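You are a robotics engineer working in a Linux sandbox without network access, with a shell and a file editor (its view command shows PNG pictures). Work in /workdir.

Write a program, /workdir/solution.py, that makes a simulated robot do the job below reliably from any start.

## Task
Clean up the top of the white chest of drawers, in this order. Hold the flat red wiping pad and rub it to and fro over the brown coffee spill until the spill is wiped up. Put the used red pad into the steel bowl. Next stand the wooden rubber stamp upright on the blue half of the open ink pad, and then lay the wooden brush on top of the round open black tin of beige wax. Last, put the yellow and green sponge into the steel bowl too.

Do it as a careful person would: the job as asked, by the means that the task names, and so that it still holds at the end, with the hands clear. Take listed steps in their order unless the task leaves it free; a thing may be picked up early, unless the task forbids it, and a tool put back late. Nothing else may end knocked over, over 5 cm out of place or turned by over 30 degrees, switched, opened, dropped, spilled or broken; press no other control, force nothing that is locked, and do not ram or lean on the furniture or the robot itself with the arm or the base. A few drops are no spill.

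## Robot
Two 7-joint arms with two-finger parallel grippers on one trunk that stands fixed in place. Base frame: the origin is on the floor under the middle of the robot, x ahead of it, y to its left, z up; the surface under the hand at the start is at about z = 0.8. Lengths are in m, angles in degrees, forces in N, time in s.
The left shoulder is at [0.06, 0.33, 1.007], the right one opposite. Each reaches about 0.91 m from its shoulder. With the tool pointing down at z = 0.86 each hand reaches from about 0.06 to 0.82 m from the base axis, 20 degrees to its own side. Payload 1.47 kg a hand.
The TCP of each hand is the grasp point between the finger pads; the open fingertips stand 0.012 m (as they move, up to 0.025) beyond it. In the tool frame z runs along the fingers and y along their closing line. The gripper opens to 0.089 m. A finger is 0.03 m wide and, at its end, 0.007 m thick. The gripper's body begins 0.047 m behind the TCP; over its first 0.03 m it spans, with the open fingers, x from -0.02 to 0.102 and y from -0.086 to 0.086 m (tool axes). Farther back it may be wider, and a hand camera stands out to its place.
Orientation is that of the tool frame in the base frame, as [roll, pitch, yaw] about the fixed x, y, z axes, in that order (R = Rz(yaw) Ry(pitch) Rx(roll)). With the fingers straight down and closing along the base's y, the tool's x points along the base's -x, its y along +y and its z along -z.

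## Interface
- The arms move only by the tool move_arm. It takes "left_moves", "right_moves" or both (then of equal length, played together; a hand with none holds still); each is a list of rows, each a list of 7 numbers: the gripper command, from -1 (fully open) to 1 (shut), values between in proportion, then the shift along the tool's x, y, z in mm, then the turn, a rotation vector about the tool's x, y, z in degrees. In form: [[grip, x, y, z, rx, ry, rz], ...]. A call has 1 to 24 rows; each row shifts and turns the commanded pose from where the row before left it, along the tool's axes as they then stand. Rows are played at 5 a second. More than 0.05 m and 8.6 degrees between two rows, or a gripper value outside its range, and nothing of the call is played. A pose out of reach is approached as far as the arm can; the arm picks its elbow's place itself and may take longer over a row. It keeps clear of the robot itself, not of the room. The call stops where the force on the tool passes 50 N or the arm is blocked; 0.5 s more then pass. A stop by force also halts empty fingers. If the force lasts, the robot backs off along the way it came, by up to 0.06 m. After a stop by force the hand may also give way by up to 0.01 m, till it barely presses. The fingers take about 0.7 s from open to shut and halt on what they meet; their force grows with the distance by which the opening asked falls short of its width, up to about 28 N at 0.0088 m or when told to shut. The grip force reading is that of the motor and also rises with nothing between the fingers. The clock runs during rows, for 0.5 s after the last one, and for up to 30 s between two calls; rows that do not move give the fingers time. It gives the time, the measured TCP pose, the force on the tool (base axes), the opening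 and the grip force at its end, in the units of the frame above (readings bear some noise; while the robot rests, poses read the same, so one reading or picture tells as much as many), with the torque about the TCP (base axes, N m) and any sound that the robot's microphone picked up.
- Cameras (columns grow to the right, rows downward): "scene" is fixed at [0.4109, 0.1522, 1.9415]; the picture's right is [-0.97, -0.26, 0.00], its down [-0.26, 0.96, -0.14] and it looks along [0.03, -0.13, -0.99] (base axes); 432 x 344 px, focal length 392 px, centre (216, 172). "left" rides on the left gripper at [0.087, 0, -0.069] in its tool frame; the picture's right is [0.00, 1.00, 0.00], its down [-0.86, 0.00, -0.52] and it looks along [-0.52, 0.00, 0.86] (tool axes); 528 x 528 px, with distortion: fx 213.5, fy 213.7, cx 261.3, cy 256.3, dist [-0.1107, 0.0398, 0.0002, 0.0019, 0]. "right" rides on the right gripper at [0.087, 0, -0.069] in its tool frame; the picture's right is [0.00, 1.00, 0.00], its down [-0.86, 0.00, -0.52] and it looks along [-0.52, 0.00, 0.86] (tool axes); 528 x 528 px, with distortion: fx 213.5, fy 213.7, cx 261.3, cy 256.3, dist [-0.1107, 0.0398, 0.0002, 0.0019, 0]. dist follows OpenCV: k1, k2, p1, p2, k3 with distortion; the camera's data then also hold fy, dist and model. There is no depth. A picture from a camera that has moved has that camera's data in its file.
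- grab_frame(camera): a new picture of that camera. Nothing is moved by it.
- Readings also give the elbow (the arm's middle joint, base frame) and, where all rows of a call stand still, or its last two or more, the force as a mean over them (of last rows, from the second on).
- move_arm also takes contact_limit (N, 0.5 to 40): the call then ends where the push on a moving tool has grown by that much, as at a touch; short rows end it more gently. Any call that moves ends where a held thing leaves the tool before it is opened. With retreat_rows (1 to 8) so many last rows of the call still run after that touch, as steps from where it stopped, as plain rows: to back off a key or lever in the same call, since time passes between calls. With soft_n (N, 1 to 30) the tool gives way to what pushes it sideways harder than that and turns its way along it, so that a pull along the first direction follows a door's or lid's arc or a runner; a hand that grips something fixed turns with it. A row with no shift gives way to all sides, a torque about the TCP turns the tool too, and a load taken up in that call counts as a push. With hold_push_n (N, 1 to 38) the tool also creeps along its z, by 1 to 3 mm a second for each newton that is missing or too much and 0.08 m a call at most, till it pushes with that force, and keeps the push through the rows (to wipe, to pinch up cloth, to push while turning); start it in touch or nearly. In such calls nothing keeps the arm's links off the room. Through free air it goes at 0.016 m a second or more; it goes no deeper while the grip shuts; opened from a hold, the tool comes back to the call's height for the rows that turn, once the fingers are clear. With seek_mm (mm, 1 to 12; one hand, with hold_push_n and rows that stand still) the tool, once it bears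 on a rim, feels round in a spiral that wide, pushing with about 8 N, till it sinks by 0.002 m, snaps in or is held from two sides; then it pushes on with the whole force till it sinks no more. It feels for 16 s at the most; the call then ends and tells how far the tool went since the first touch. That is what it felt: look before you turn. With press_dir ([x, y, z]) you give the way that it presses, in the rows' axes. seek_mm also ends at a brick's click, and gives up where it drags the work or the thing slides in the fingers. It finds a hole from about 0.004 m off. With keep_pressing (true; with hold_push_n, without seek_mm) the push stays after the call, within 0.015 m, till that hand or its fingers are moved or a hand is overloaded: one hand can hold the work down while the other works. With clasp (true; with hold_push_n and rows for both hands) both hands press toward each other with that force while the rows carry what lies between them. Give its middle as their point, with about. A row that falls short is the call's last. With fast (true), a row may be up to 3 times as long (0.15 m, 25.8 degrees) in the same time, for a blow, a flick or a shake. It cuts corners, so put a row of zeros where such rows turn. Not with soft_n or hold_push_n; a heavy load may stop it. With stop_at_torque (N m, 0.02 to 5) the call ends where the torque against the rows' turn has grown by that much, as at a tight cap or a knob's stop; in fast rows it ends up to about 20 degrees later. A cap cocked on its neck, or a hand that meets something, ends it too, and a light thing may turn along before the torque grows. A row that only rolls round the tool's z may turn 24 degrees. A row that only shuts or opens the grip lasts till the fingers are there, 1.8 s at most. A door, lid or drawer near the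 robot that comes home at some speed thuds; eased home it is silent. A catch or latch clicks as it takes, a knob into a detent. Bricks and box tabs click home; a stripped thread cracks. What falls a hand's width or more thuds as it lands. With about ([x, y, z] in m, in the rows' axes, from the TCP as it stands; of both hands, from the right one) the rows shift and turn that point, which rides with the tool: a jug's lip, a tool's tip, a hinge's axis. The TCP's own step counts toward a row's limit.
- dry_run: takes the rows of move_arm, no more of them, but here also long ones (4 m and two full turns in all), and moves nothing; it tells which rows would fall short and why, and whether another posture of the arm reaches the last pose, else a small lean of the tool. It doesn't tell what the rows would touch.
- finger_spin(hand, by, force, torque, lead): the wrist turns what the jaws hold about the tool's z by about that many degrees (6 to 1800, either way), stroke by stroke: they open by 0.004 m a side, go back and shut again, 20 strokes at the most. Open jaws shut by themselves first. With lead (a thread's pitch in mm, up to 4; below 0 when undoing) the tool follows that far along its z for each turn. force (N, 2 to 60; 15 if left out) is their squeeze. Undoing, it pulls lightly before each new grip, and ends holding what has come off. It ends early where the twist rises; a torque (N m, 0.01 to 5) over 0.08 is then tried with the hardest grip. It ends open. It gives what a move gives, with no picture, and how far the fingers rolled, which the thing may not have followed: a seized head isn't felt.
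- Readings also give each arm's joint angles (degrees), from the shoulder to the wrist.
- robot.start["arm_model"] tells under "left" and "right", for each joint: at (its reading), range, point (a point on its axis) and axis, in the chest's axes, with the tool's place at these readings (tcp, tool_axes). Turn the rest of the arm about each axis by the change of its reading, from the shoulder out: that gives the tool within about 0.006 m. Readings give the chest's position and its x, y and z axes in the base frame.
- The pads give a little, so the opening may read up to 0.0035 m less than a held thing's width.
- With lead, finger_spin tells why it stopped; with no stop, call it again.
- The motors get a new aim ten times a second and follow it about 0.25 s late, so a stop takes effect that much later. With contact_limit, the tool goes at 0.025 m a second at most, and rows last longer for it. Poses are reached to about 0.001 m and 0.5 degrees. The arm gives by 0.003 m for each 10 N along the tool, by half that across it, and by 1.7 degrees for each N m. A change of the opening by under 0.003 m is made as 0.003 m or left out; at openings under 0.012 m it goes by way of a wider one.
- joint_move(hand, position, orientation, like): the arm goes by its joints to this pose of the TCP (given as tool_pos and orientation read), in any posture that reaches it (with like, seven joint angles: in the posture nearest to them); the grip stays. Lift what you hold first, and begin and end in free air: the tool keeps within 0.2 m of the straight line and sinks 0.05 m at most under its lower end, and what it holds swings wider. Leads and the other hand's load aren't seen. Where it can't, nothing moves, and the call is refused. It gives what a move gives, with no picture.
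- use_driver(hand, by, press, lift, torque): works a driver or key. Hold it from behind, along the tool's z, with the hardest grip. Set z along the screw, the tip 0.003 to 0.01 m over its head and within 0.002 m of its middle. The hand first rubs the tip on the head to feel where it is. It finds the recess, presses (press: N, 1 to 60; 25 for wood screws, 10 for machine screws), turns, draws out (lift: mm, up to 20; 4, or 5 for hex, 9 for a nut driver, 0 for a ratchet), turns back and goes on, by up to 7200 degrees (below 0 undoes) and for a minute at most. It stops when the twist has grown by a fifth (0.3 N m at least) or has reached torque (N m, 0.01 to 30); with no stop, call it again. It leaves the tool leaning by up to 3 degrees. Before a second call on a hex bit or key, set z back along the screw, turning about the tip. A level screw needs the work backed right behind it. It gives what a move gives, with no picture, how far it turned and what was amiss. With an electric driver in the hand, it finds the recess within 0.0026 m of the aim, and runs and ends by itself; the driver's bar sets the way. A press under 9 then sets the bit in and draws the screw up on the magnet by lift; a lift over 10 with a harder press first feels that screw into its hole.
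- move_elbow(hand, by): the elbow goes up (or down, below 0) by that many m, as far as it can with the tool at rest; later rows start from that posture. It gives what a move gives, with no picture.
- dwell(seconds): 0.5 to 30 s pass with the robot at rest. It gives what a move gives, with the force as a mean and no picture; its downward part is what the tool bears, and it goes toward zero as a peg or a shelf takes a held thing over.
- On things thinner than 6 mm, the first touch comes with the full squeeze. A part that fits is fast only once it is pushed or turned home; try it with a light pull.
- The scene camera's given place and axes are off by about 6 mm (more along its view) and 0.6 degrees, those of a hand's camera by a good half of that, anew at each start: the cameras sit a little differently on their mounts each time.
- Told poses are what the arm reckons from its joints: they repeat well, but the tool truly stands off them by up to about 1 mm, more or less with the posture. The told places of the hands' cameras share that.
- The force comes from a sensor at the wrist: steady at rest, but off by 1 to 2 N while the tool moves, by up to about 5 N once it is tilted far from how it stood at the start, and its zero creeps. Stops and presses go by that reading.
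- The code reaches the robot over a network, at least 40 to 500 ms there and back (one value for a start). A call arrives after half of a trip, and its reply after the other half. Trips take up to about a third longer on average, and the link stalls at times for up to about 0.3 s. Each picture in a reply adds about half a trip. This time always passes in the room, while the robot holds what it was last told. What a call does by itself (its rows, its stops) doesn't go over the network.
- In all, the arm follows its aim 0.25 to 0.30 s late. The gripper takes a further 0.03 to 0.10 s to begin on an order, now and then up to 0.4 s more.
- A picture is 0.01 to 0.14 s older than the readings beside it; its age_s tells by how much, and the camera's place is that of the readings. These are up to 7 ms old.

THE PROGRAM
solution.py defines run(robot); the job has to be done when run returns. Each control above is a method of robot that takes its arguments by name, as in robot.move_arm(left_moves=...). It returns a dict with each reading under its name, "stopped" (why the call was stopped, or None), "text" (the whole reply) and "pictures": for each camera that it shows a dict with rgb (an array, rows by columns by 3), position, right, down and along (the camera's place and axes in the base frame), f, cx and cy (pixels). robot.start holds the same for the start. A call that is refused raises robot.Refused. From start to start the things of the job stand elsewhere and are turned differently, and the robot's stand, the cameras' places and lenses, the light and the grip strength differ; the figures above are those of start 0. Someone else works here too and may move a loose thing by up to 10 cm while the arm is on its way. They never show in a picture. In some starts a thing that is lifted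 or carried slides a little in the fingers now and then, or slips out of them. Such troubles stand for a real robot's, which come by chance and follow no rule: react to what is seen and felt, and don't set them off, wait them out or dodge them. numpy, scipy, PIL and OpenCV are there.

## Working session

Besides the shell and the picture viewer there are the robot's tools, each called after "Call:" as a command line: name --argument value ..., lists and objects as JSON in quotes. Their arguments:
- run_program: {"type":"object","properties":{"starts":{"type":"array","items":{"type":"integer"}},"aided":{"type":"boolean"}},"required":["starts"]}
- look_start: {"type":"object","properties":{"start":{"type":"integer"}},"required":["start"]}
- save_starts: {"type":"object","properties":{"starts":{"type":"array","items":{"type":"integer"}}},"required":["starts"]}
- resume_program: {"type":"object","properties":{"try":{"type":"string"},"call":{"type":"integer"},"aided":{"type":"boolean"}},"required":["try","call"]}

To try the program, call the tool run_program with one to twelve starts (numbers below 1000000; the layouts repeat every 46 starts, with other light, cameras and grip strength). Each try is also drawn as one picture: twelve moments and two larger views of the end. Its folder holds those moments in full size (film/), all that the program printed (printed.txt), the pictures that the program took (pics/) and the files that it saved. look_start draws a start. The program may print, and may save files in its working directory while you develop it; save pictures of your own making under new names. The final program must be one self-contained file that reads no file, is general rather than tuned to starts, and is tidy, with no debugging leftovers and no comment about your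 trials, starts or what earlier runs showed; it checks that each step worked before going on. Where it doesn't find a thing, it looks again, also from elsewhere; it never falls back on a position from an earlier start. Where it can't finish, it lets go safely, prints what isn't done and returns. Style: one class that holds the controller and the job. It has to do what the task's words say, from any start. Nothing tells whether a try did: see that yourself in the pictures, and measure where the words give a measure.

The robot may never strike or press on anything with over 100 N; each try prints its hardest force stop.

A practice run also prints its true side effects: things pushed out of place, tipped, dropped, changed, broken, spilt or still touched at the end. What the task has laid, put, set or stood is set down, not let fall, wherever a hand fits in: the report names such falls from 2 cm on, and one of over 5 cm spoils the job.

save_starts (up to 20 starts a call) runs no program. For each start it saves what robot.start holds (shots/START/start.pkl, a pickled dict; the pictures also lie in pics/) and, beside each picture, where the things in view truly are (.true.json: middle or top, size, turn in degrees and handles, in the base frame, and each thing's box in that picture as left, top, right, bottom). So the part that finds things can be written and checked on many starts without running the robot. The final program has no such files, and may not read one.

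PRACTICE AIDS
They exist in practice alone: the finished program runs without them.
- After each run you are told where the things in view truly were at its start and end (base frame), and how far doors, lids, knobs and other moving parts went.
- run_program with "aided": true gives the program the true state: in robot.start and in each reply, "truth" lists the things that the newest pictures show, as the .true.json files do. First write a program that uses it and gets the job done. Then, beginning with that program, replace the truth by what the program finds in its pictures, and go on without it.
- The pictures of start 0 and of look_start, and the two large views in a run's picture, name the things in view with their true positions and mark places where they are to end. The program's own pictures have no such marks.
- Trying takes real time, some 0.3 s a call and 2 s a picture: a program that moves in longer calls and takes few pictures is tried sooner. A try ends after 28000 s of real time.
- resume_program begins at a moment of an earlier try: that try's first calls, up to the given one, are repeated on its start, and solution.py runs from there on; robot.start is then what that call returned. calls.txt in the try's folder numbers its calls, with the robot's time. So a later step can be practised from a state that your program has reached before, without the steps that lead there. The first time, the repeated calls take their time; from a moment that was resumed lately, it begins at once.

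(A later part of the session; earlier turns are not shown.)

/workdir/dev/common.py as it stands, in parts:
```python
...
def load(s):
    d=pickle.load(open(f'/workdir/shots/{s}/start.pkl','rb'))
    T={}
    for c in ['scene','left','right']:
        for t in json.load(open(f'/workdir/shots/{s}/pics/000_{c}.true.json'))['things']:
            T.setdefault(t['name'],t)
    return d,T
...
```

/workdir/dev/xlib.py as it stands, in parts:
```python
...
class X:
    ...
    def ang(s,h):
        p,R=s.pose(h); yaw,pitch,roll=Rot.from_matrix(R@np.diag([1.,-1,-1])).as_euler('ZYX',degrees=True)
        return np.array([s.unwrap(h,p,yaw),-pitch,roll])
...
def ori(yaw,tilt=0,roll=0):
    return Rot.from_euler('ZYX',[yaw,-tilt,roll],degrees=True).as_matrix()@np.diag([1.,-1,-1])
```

View /workdir/view/m.png

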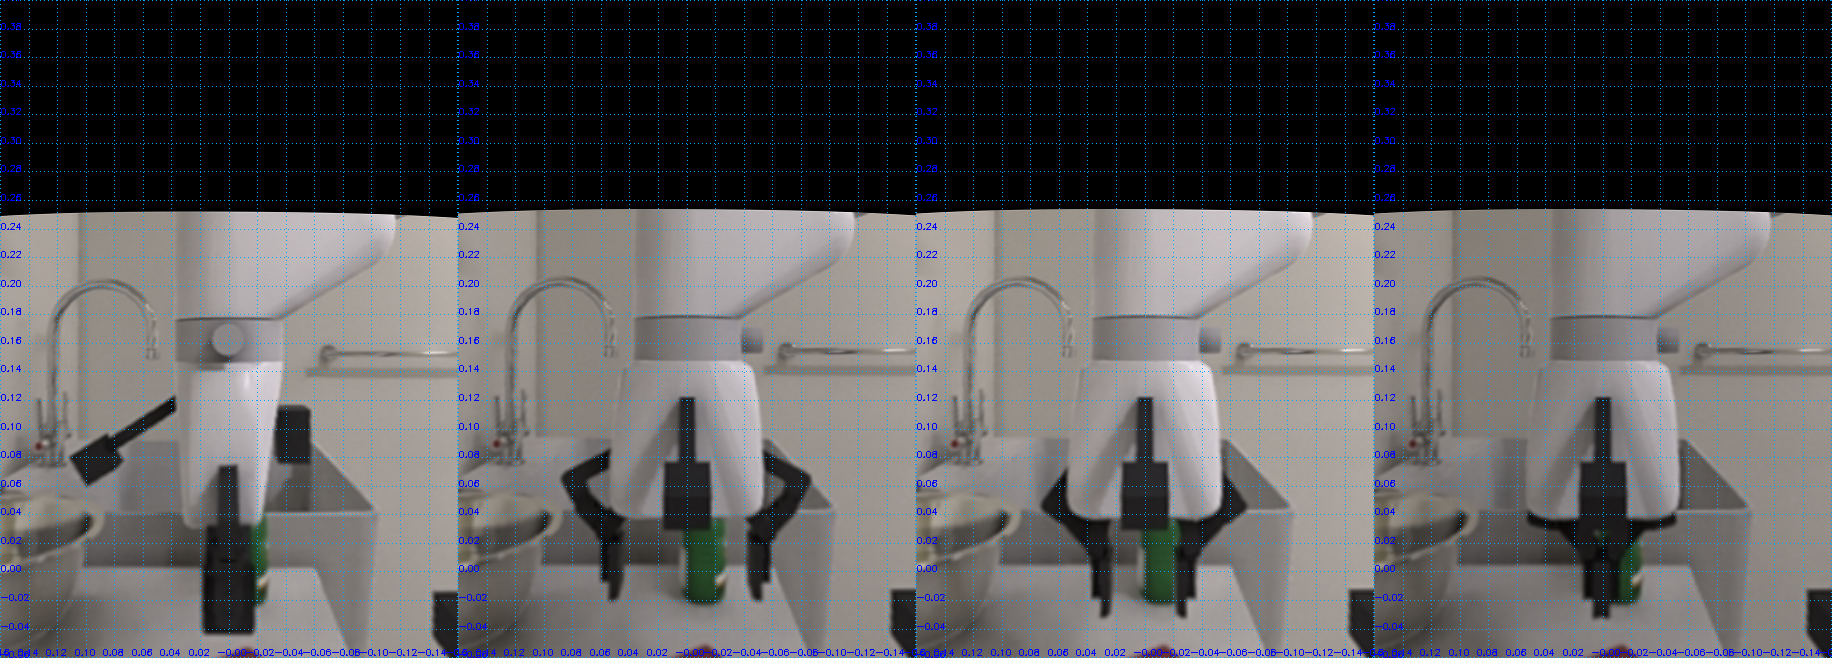

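```bash
cd /workdir/dev; cat > kin.py <<'E'
import re,sys
from common import *
from xlib import *
d,_=load(0); AM=d['arm_model']; CH=np.array([0,0,1.007])
def fk(h,q):
    m=AM[h]; R=np.eye(3); t=np.zeros(3); P=[];A=[]
    for i in range(7):
        a=np.array(m['axis'][i]); a/=np.linalg.norm(a); p=np.array(m['point'][i])
        P.append(R@p+t+CH); A.append(R@a)
        r=Rot.from_rotvec(a*np.radians(q[i]-m['at'][i])).as_matrix()
        t=t+R@(p-r@p); R=R@r
    return R@np.array(m['tcp'])+t+CH, R@np.array(m['tool_axes']).T, np.array(P),np.array(A)
def step(h,q,p,R,W,it=4):
    for _ in range(it):
        t,Q,P,A=fk(h,q)
        e=np.r_[p-t,Rot.from_matrix(R@Q.T).as_rotvec()*0.3]
        J=np.vstack([np.cross(A,t-P).T,A.T*0.3])
        Jw=J*W
        q=q+np.degrees(W*(Jw.T@np.linalg.solve(Jw@Jw.T+1e-4*np.eye(6),e)))
    return q
if __name__=='__main__':
    for h in AM:
        m=AM[h]; print(np.array(fk(h,np.zeros(7))[2]),np.array(fk(h,np.zeros(7))[3]),fk(h,np.zeros(7))[:2])
    prev={h:(np.array(d[h+'_tool_pos']),d[h+'_orientation'],np.array(d[h+'_joint angles'])) for h in AM}
    x=X.__new__(X)
    for l in open('/workdir/runs/010_start0/printed.txt'):
        mm=re.match(r't=\S+ (\w+) (\[.*?\]) (\[.*?\]) .* q (\[.*?\])',l)
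        if not mm: continue
        h=mm[1]; p,o,q=[np.array(eval(mm[i])) for i in (2,3,4)]
        p0,o0,q0=prev[h]; prev[h]=(p,o,q)
        if np.abs(q-q0).max()<8: continue
        x.last={h+'_tool_pos':p0,h+'_orientation':o0}; a0=x.ang(h)
        x.last={h+'_tool_pos':p,h+'_orientation':o}; a=x.ang(h)
        qq=q0
        for k in range(1,41): qq=step(h,qq,p0+(p-p0)*k/40,ori(*(a0+(a-a0)*k/40)),np.ones(7))
        print(h,q,'\n   pred',qq.round(1),'fk err',np.linalg.norm(fk(h,q)[0]-p).round(4))
E
python3 kin.py
```

```text
[[ 0.06    0.33    1.007 ]
 [ 0.06    0.33    1.007 ]
 [ 0.06    0.33    1.3   ]
 [ 0.1125  0.33    1.3   ]
 [ 0.035   0.33    1.6424]
 [ 0.035   0.33    1.6424]
 [-0.0411  0.33    1.7395]] [[ 0.      0.     -1.    ]
 [ 0.      1.      0.    ]
 [ 0.      0.     -1.    ]
 [-0.      1.     -0.    ]
 [ 0.0001 -0.     -1.    ]
 [ 0.      1.      0.    ]
 [-0.      0.     -1.    ]] (array([-0.0411,  0.33  ,  1.8893]), array([[-1.    , -0.0001,  0.    ],
       [ 0.0001, -1.    , -0.    ],
       [ 0.    , -0.    ,  1.    ]]))
[[ 0.06   -0.33    1.007 ]
 [ 0.06   -0.33    1.007 ]
 [ 0.06   -0.3301  1.3   ]
 [ 0.1125 -0.33    1.3   ]
 [ 0.0349 -0.33    1.6425]
 [ 0.0349 -0.33    1.6425]
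 [-0.041  -0.33    1.7395]] [[ 0.      0.      1.    ]
 [ 0.0001  1.      0.    ]
 [ 0.     -0.      1.    ]
 [ 0.0001  1.      0.    ]
 [ 0.      0.      1.    ]
 [ 0.0001  1.     -0.    ]
 [ 0.0001  0.0001  1.    ]] (array([-0.0409, -0.33  ,  1.8893]), array([[-1.    , -0.0001,  0.0001],
       [ 0.0001, -1.    ,  0.0001],
       [ 0.0001,  0.0001,  1.    ]]))
left [ 31.4 -21.1 -13.8 115.5  -5.   85.2 -41. ] 
   pred [ 33.3 -21.2 -15.4 115.4  -5.5  85.3 -40.4] fk err 0.0003
left [  89.4  -51.8  -92.3  140.6   44.6   51.4 -125. ] 
   pred [  89.7  -49.6  -92.7  140.4   46.7   52.9 -126.5] fk err 0.0009
right [ 32.6  -6.3  -4.  102.   -0.5  84.4  28.9] 
   pred [ 35.6  -6.3  -6.8 102.   -0.8  84.4  29.1] fk err 0.0002
right [ 31.5  -1.9  -3.1 127.   -0.2  55.1  28.6] 
   pred [ 32.5  -1.9  -4.1 127.   -0.3  55.1  28.6] fk err 0.0003
right [ 31.8  -2.1  -3.5 127.7   0.1  54.1 -61.9] 
   pred [ 33.   -2.1  -4.7 127.7  -0.   54.1 -61.9] fk err 0.0003
right [-19.7 -25.5  52.3 156.8 -23.6   5.9  58.6] 
   pred [-21.5 -26.8  55.5 157.3 -15.4   5.3  52.5] fk err 0.0006
right [ -1.8  34.6  36.3  83.8 -20.8  68.5  14.2] 
   pred [ -2.5  34.9  37.4  83.8 -21.6  68.7  14.6] fk err 0.0003
right [ -4.6  16.   27.8 122.3 -34.6  10.1  29.3] 
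   pred [ -5.   16.1  28.3 122.2 -35.   10.3  29.6] fk err 0.0002
right [ 16.   26.8   2.3 119.8 -55.2  -2.4  50.6] 
   pred [ 16.2  26.8   2.1 119.8 -55.2  -2.4  50.6] fk err 0.0003
right [ -2.9  17.5  25.6 122.1 -37.4   8.8  31.7] 
   pred [ -3.   17.5  25.7 122.1 -37.5   8.9  31.8] fk err 0.0003
right [ 14.1  25.7   4.8 120.3 -53.   -1.1  48.1] 
   pred [ 13.5  25.7   5.4 120.2 -53.6  -0.9  48.5] fk err 0.0008
right [ -8.7  13.2  33.1 121.5 -27.4  13.8  23.2] 
   pred [ -8.8  13.3  33.2 121.5 -27.3  13.8  23. ] fk err 0.0007
right [-102.5   61.6  111.2  155.3   -1.8   26.9  -68.7] 
   pred [-101.4   64.1  109.7  155.1   -7.8   27.3  -64.3] fk err 0.0002
left [ 146.5  -23.4 -109.1   98.5  157.1  -74.6  -76. ] 
   pred [ 147.3  -22.7 -110.7   98.3  158.1  -74.3  -77. ] fk err 0.0002
left [ 156.9  -32.6 -113.5  101.   147.8  -68.4  -65. ] 
   pred [ 158.4  -31.1 -116.3  100.7  149.9  -67.7  -66.8] fk err 0.0004
left [ 157.9  -38.6 -114.4  107.2  139.6  -61.6  -57.9] 
   pred [ 160.1  -36.2 -118.4  106.7  143.1  -60.1  -60.9] fk err 0.0004
left [ 175.2  -68.3 -100.2   54.1  113.3  -94.4 -113.9] 
   pred [ 177.3  -63.7 -111.2   52.6  123.1  -90.2 -117.2] fk err 0.0009
left [ 174.4  -58.9 -131.    36.1  138.9  -94.8  -46.3] 
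   pred [ 169.7  -64.4 -106.3   39.   117.8 -100.1  -39.6] fk err 0.0004
left [ 163.5  -60.4 -136.7   57.7  141.1  -74.1  -46.6] 
   pred [ 162.5  -61.2 -133.9   57.9  138.6  -74.8  -45.4] fk err 0.0007
left [ 169.   -61.5 -129.6   35.   136.7  -93.7  -51.9] 
   pred [ 169.9  -61.2 -133.    34.2  139.5  -93.4  -53. ] fk err 0.0004
```

```bash
cd /workdir; ls; ls dev runs view | head -100; cat dev/common.py; cat dev/kin.py
```

```text
dev
pics
runs
shots
solution.py
start0
view
dev:
common.py
e1.py
e2.py
e3.py
e4.py
e5.py
e6.py
e7.py
kin.py
mont.py
xlib.py

runs:
004_start0
005_start0
006_start0
006_start1
007_start0
008_start0
009_start0
010_start0

view:
m.png
m2.png
scene0.png
top0.png
top12.png
top16.png
top20.png
top24.png
top28.png
top32.png
top36.png
top4.png
top40.png
top44.png
top8.png
topl0.png
topl16.png
topl32.png
import pickle, json, numpy as np, cv2
def load(s):
    d=pickle.load(open(f'/workdir/shots/{s}/start.pkl','rb'))
    T={}
    for c in ['scene','left','right']:
        for t in json.load(open(f'/workdir/shots/{s}/pics/000_{c}.true.json'))['things']:
            T.setdefault(t['name'],t)
    return d,T
def save(name,rgb):
    cv2.imwrite('/workdir/view/'+name,np.ascontiguousarray(rgb[:,:,::-1]))
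def tile(ims,cols):
    h=max(i.shape[0] for i in ims); w=max(i.shape[1] for i in ims)
    rows=(len(ims)+cols-1)//cols
    out=np.zeros((rows*h,cols*w,3),np.uint8)
    for k,i in enumerate(ims):
        out[(k//cols)*h:(k//cols)*h+i.shape[0],(k%cols)*w:(k%cols)*w+i.shape[1]]=i
    return out
def label(im,t):
    im=np.ascontiguousarray(im); cv2.putText(im,str(t),(4,18),cv2.FONT_HERSHEY_SIMPLEX,0.6,(255,0,255),2); return im
def project(p,P):
    P=np.asarray(P,float); d=P-p['position']
    x=d@p['right']; y=d@p['down']; z=d@p['along']
    zz=np.where(z>1e-3,z,np.nan)
    x=x/zz; y=y/zz
    if 'dist' in p:
        k1,k2,p1,p2,k3=p['dist']; r2=x*x+y*y
        g=1+k1*r2+k2*r2*r2+k3*r2**3
        x,y=x*g+2*p1*x*y+p2*(r2+2*x*x), y*g+p1*(r2+2*y*y)+2*p2*x*y
    return np.stack([p['cx']+p['f']*x,p['cy']+p.get('fy',p['f'])*y],-1)
def top(p,z=0.8,res=0.002,x0=0.15,x1=0.95,y0=-0.6,y1=0.7):
    xs=np.arange(x1,x0,-res); ys=np.arange(y1,y0,-res)
    X,Y=np.meshgrid(xs,ys,indexing='ij')
    uv=np.nan_to_num(project(p,np.stack([X,Y,np.full_like(X,z)],-1)),nan=-10).astype(np.float32)
    return cv2.remap(p['rgb'],uv[...,0],uv[...,1],cv2.INTER_CUBIC)
def loadpic(f):
    p=json.load(open(f[:-4]+'.json')); p={k:(np.array(v) if isinstance(v,list) else v) for k,v in p.items()}
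    p['rgb']=np.ascontiguousarray(cv2.imread(f)[:,:,::-1]); return p
def grid(im,res,x1,y1,step=0.02):
    im=np.ascontiguousarray(im)
    for i in range(im.shape[0]):
        x=x1-i*res
        if abs(x/step-round(x/step))<res/step/2: im[i,::4]=(0,160,255); cv2.putText(im,'%.2f'%x,(0,i),0,0.3,(0,0,255))
    for j in range(im.shape[1]):
        y=y1-j*res
        if abs(y/step-round(y/step))<res/step/2: im[::4,j]=(0,160,255); cv2.putText(im,'%.2f'%y,(j-12,im.shape[0]-3),0,0.3,(0,0,255))
    return im
import re,sys
from common import *
from xlib import *
d,_=load(0); AM=d['arm_model']; CH=np.array([0,0,1.007])
def fk(h,q):
    m=AM[h]; R=np.eye(3); t=np.zeros(3); P=[];A=[]
    for i in range(7):
        a=np.array(m['axis'][i]); a/=np.linalg.norm(a); p=np.array(m['point'][i])
        P.append(R@p+t+CH); A.append(R@a)
        r=Rot.from_rotvec(a*np.radians(q[i]-m['at'][i])).as_matrix()
        t=t+R@(p-r@p); R=R@r
    return R@np.array(m['tcp'])+t+CH, R@np.array(m['tool_axes']).T, np.array(P),np.array(A)
def step(h,q,p,R,W,it=4):
    for _ in range(it):
        t,Q,P,A=fk(h,q)
        e=np.r_[p-t,Rot.from_matrix(R@Q.T).as_rotvec()*0.3]
        J=np.vstack([np.cross(A,t-P).T,A.T*0.3])
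        Jw=J*W
        q=q+np.degrees(W*(Jw.T@np.linalg.solve(Jw@Jw.T+1e-4*np.eye(6),e)))
    return q
if __name__=='__main__':
    for h in AM:
        m=AM[h]; print(np.array(fk(h,np.zeros(7))[2]),np.array(fk(h,np.zeros(7))[3]),fk(h,np.zeros(7))[:2])
    prev={h:(np.array(d[h+'_tool_pos']),d[h+'_orientation'],np.array(d[h+'_joint angles'])) for h in AM}
    x=X.__new__(X)
    for l in open('/workdir/runs/010_start0/printed.txt'):
        mm=re.match(r't=\S+ (\w+) (\[.*?\]) (\[.*?\]) .* q (\[.*?\])',l)
        if not mm: continue
        h=mm[1]; p,o,q=[np.array(eval(mm[i])) for i in (2,3,4)]
        p0,o0,q0=prev[h]; prev[h]=(p,o,q)
        if np.abs(q-q0).max()<8: continue
        x.last={h+'_tool_pos':p0,h+'_orientation':o0}; a0=x.ang(h)
        x.last={h+'_tool_pos':p,h+'_orientation':o}; a=x.ang(h)
        qq=q0
        for k in range(1,41): qq=step(h,qq,p0+(p-p0)*k/40,ori(*(a0+(a-a0)*k/40)),np.ones(7))
        print(h,q,'\n   pred',qq.round(1),'fk err',np.linalg.norm(fk(h,q)[0]-p).round(4))
```

```bash
cd /workdir; cat dev/xlib.py; cat dev/e6.py; cat dev/e7.py; cat dev/mont.py
```

```text
import numpy as np, cv2, pickle, math
from scipy.spatial.transform import Rotation as Rot
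np.set_printoptions(precision=4,suppress=True,linewidth=200)
def down(yaw):
    "fingers down; yaw 0 = start orientation"
    return Rot.from_euler('z',yaw,degrees=True).as_matrix()@np.diag([-1.,1,-1])
def rot(axis,deg):
    a=np.array(axis,float); return Rot.from_rotvec(a/np.linalg.norm(a)*math.radians(deg)).as_matrix()
class X:
    def __init__(s,robot):
        s.r=robot; s.last=robot.start; s.grip={'left':-1.,'right':-1.}; s.n=0
        s.truth={}; s.upd(robot.start)
    def upd(s,r):
        if 'left_tool_pos' in r: s.last=r
        tr=r.get('truth')
        if tr:
            if isinstance(tr,dict): tr=tr.get('things',[])
            for t in tr: s.truth[t['name']]=t
        return r
    def pose(s,h):
        return np.array(s.last[h+'_tool_pos']),Rot.from_euler('xyz',s.last[h+'_orientation'],degrees=True).as_matrix()
    def rows(s,h,way,step=0.045,astep=8.0,grip=None):
        p,R=s.pose(h); rows=[]
        g=s.grip[h] if grip is None else grip
        for q,Q in way:
            q=np.array(q,float) if q is not None else p; Q=R if Q is None else Q
            rv=Rot.from_matrix(R.T@Q).as_rotvec()
            n=max(1,math.ceil(np.linalg.norm(q-p)/step),math.ceil(np.degrees(np.linalg.norm(rv))/astep))
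            d=(q-p)/n
            for i in range(n):
                rows.append([g,*(R.T@d*1000).tolist(),*np.degrees(rv/n).tolist()])
                R=R@Rot.from_rotvec(rv/n).as_matrix()
            p=q
        s.grip[h]=g
        return rows
    def play(s,h,rows,**kw):
        for i in range(0,len(rows),24):
            r=s.upd(s.r.move_arm(**{h+'_moves':rows[i:i+24]},**kw))
            if r['stopped']: break
        s.show(h,r)
        return r
    def go(s,h,p=None,R=None,step=0.045,astep=8.0,grip=None,**kw):
        return s.play(h,s.rows(h,[(p,R)],step,astep,grip),**kw)
    def show(s,h,r):
        print(f"t={r['t']:.1f}",h,r[h+'_tool_pos'],r[h+'_orientation'],'F',r[h+'_ft_force'],'T',r[h+'_wrist_torque'],'gap',r[h+'_finger_gap'],'gf',r[h+'_grasp_force'],'q',r[h+'_joint angles'],'stop',r['stopped'],list(r.get('pictures',{})))
    def gripto(s,h,g,n=1,**kw):
        s.grip[h]=g
        return s.play(h,[[g,0,0,0,0,0,0]]*n,**kw)
    def pic(s,c):
        r=s.upd(s.r.grab_frame(camera=c)); return r['pictures'][c]
    def th(s,n):
        t=s.truth[n]; print('   ',n,{k:v for k,v in t.items() if k in('centre','yaw','tilt','foot_top_z','top_z')}); return t
    def pad(s):
        t=s.truth['scouring pad']; c=np.array(t['centre'])
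        if 'corners' in t:
            k=np.array(t['corners']); e=max([k[1]-k[0],k[2]-k[1]],key=np.linalg.norm)
            return c,math.degrees(math.atan2(e[1],e[0]))
        return c,t['yaw']
    def ang(s,h):
        p,R=s.pose(h); yaw,pitch,roll=Rot.from_matrix(R@np.diag([1.,-1,-1])).as_euler('ZYX',degrees=True)
        return np.array([s.unwrap(h,p,yaw),-pitch,roll])
    def unwrap(s,h,p,yaw):
        b=math.degrees(math.atan2(p[1]-(0.33 if h=='left' else -0.33),p[0]-0.06))
        return (yaw-b+180)%360-180+b
    def to(s,h,p,a=None,step=0.045,astep=8.0,grip=None,**kw):
        p0,_=s.pose(h); a0=s.ang(h); p=p0 if p is None else np.array(p,float)
        a=a0.copy() if a is None else np.array(list(a)+[0]*(3-len(a)),float); a[0]=s.unwrap(h,p,a[0])
        n=max(1,math.ceil(np.linalg.norm(p-p0)/step),math.ceil(np.linalg.norm(a-a0)/astep))
        way=[(p0+(p-p0)*k/n,ori(*(a0+(a-a0)*k/n))) for k in range(1,n+1)]
        return s.play(h,s.rows(h,way,0.0499,8.55,grip),**kw)
def ori(yaw,tilt=0,roll=0):
    return Rot.from_euler('ZYX',[yaw,-tilt,roll],degrees=True).as_matrix()@np.diag([1.,-1,-1])
def pinch(x,roll=3,push=4,side=0):
    pad,yaw0=x.pad()
    u=np.array([math.cos(math.radians(yaw0)),math.sin(math.radians(yaw0)),0])
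    if u[1]>0: u=-u
    yaw=(yaw0+90+60)%180-60
    R=ori(yaw); sgn=np.sign(R[:,1]@u)
    if (ori(yaw,0,roll)[:,1]*sgn)[2]>0: roll=-roll
    c=pad+u*(0.075+0.005-0.0445)+side*R[:,0]
    c=c-0.012*ori(yaw,0,roll)[:,2]*[1,1,0]
    x.to('right',[c[0],c[1]+0.05,1.08],(yaw,0,roll),grip=-1)
    x.to('right',[c[0],c[1],0.90],(yaw,0,roll),grip=-1)
    x.to('right',[c[0],c[1],0.830],(yaw,0,roll))
    r=x.to('right',[c[0],c[1],0.805],step=0.005,contact_limit=min(push,3))
    r=x.gripto('right',-1,2,hold_push_n=push)
    r=x.gripto('right',1,3,hold_push_n=push)
    return c
def run(robot):
    x=X(robot)
    T=dict(x.truth)
    x.to('left',[0.42,0.24,1.1],(-60,0))
    x.to('left',[0.42,0.24,0.98],(-70,55))
    x.pic('left')
    c=pinch(x)
    x.to('right',[c[0],c[1],0.92],step=0.015)
    x.pic('right'); x.pic('left'); print(x.truth['scouring pad'])
    S=np.array([0.49,0.0,0])
    x.to('right',S+[0,-0.07,0.92],(0,))
    x.to('right',S+[0,-0.07,0.89],(0,))
    x.pic('right'); x.pic('left'); print(x.truth['scouring pad'])
    x.to('right',S+[0,-0.13,0.84],step=0.01)
    r=x.gripto('right',1,2,hold_push_n=6)
    x.pic('right'); x.pic('left'); print(x.truth['scouring pad'])
    R=ori(0)
    for k,d in enumerate([-0.05,-0.05,-0.02,-0.02,0.0,0.0]):
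        p,_=x.pose('right')
        x.play('right',x.rows('right',[([S[0],S[1]+d,p[2]],R),([S[0],S[1]-0.13,p[2]],R)],step=0.02),hold_push_n=6)
        x.pic('right'); x.pic('left'); print(x.truth['scouring pad'])
    p,_=x.pose('right')
    x.to('right',[p[0],p[1],1.0],step=0.02)
    x.pic('right'); x.pic('left'); print(x.truth['scouring pad'])
    b=np.array(T['steel bowl']['centre'])
    x.to('right',[b[0],b[1]+0.02,1.0],(0,))
    x.pic('right'); x.pic('left')
    x.to('right',[b[0],b[1]+0.02,0.90],(0,))
    x.to('right',[b[0],b[1]-0.02,0.86],(0,),step=0.01,contact_limit=3)
    x.pic('right'); print(x.truth['scouring pad'])
    x.gripto('right',-0.5)
    x.pic('right'); print(x.truth['scouring pad'])
    x.to('right',[b[0]-0.02,b[1],0.98],(0,))
    x.pic('right'); print(x.truth['scouring pad'])
    x.to('right',[b[0]-0.05,b[1],1.0],(0,31),grip=-1)
    x.pic('right'); print(x.truth['scouring pad'])
def run(robot):
    x=X(robot)
    T=dict(x.truth)
    x.to('left',[0.42,0.24,1.1],(-60,0))
    x.to('left',[0.45,0.16,0.98],(-90,85))
    x.to('right',[0.45,-0.12,1.1],(0,))
    x.to('right',[0.45,-0.12,0.92],(0,)); x.pic('left')
    x.to('right',[0.45,-0.12,0.92],(90,)); x.pic('left')
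    x.gripto('right',0); x.pic('left')
    x.gripto('right',1); x.pic('left')
    x.to('right',[0.45,-0.12,0.92],(0,40)); x.pic('left')
    # brush
    b=np.array(T['pale wax brush']['centre']); yaw=T['pale wax brush']['yaw']-90
    x.to('right',b+[0,0,0.1],(yaw,0))
    x.to('right',b+[0,0,0.0],(yaw,0),step=0.004,contact_limit=2); x.pic('left')
    x.gripto('right',1,3,hold_push_n=5); x.pic('left')
    x.to('right',b+[0,0,0.1],(yaw,0))
    x.to('right',b+[0,0,0.1],(yaw,35),grip=-0.3)
    x.to('right',b+[0,0,-0.005],(yaw,35),step=0.004,contact_limit=3); x.pic('left'); x.pic('right')
    p,_=x.pose('right'); x.to('right',p+[0,0,0.008])
    x.gripto('right',1); x.pic('right'); x.th('pale wax brush')
    x.to('right',p+[0,0,0.08]); x.pic('right'); x.pic('left'); x.th('pale wax brush')
    x.upd(robot.dwell(seconds=1)); print(x.last['text'])
    x.to('right',p+[0,0,0.0],step=0.005,contact_limit=3)
    x.gripto('right',0); x.to('right',p+[0,0,0.12]); x.pic('right'); x.th('pale wax brush')
    x.to('right',[0.42,-0.14,1.0],(80,60),grip=-1)
    # stamp
    s=np.array(T['rubber stamp']['centre']); yaw=T['rubber stamp']['yaw']
    x.to('left',[0.42,0.2,1.0],(yaw,0))
    x.to('left',[s[0],s[1],0.93],(yaw,0)); x.pic('left')
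    x.to('left',[s[0],s[1],0.865],(yaw,0)); x.pic('right')
    x.gripto('left',1); x.pic('right'); x.pic('left'); x.th('rubber stamp')
    x.to('left',[s[0],s[1],0.92]); x.pic('left'); x.pic('right'); x.th('rubber stamp')
    k=np.array(T['ink pad']['centre'])
    x.to('left',[k[0],k[1],0.92],(T['ink pad']['yaw']+180,))
    x.to('left',[k[0],k[1],0.86],step=0.004,contact_limit=3); x.pic('right')
    x.gripto('left',-0.5); x.to('left',[k[0],k[1],0.96]); x.pic('left'); x.th('rubber stamp')
    # sponge
    t=T['sponge']; c=np.array(t['centre']); k=np.array(t['corners']); e=max([k[1]-k[0],k[2]-k[1]],key=np.linalg.norm)
    yaw=(math.degrees(math.atan2(e[1],e[0]))+90)%180-90+180
    x.to('left',[c[0],c[1],1.0],(yaw,),grip=-1); x.pic('left')
    x.to('left',[c[0],c[1],0.835])
    x.gripto('left',-0.2); x.pic('left'); x.gripto('left',0.1); x.pic('left'); x.gripto('left',1); x.pic('left'); print(x.truth['sponge'])
    x.to('left',[c[0],c[1],0.9]); x.pic('left'); x.pic('right');print(x.truth['sponge'])
    x.to('left',[c[0],c[1],0.82],step=0.004,contact_limit=3)
    x.gripto('left',-1); x.to('left',[c[0],c[1],0.95]); x.pic('left'); print(x.truth['sponge'])
import sys,glob,os
from common import *
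run=sys.argv[1]; cols=int(sys.argv[2]); sc=float(sys.argv[3])
fs=[f for p in sys.argv[4:] for f in sorted(glob.glob(f'/workdir/runs/{run}/pics/{p}*.png'))] if len(sys.argv)>4 else sorted(glob.glob(f'/workdir/runs/{run}/pics/*.png'))[3:]
ims=[label(cv2.resize(cv2.imread(f)[:,:,::-1],None,fx=sc,fy=sc,interpolation=cv2.INTER_AREA if sc<1 else cv2.INTER_CUBIC),os.path.basename(f)[:-4]) for f in fs]
save('m.png',tile(ims,cols))
```

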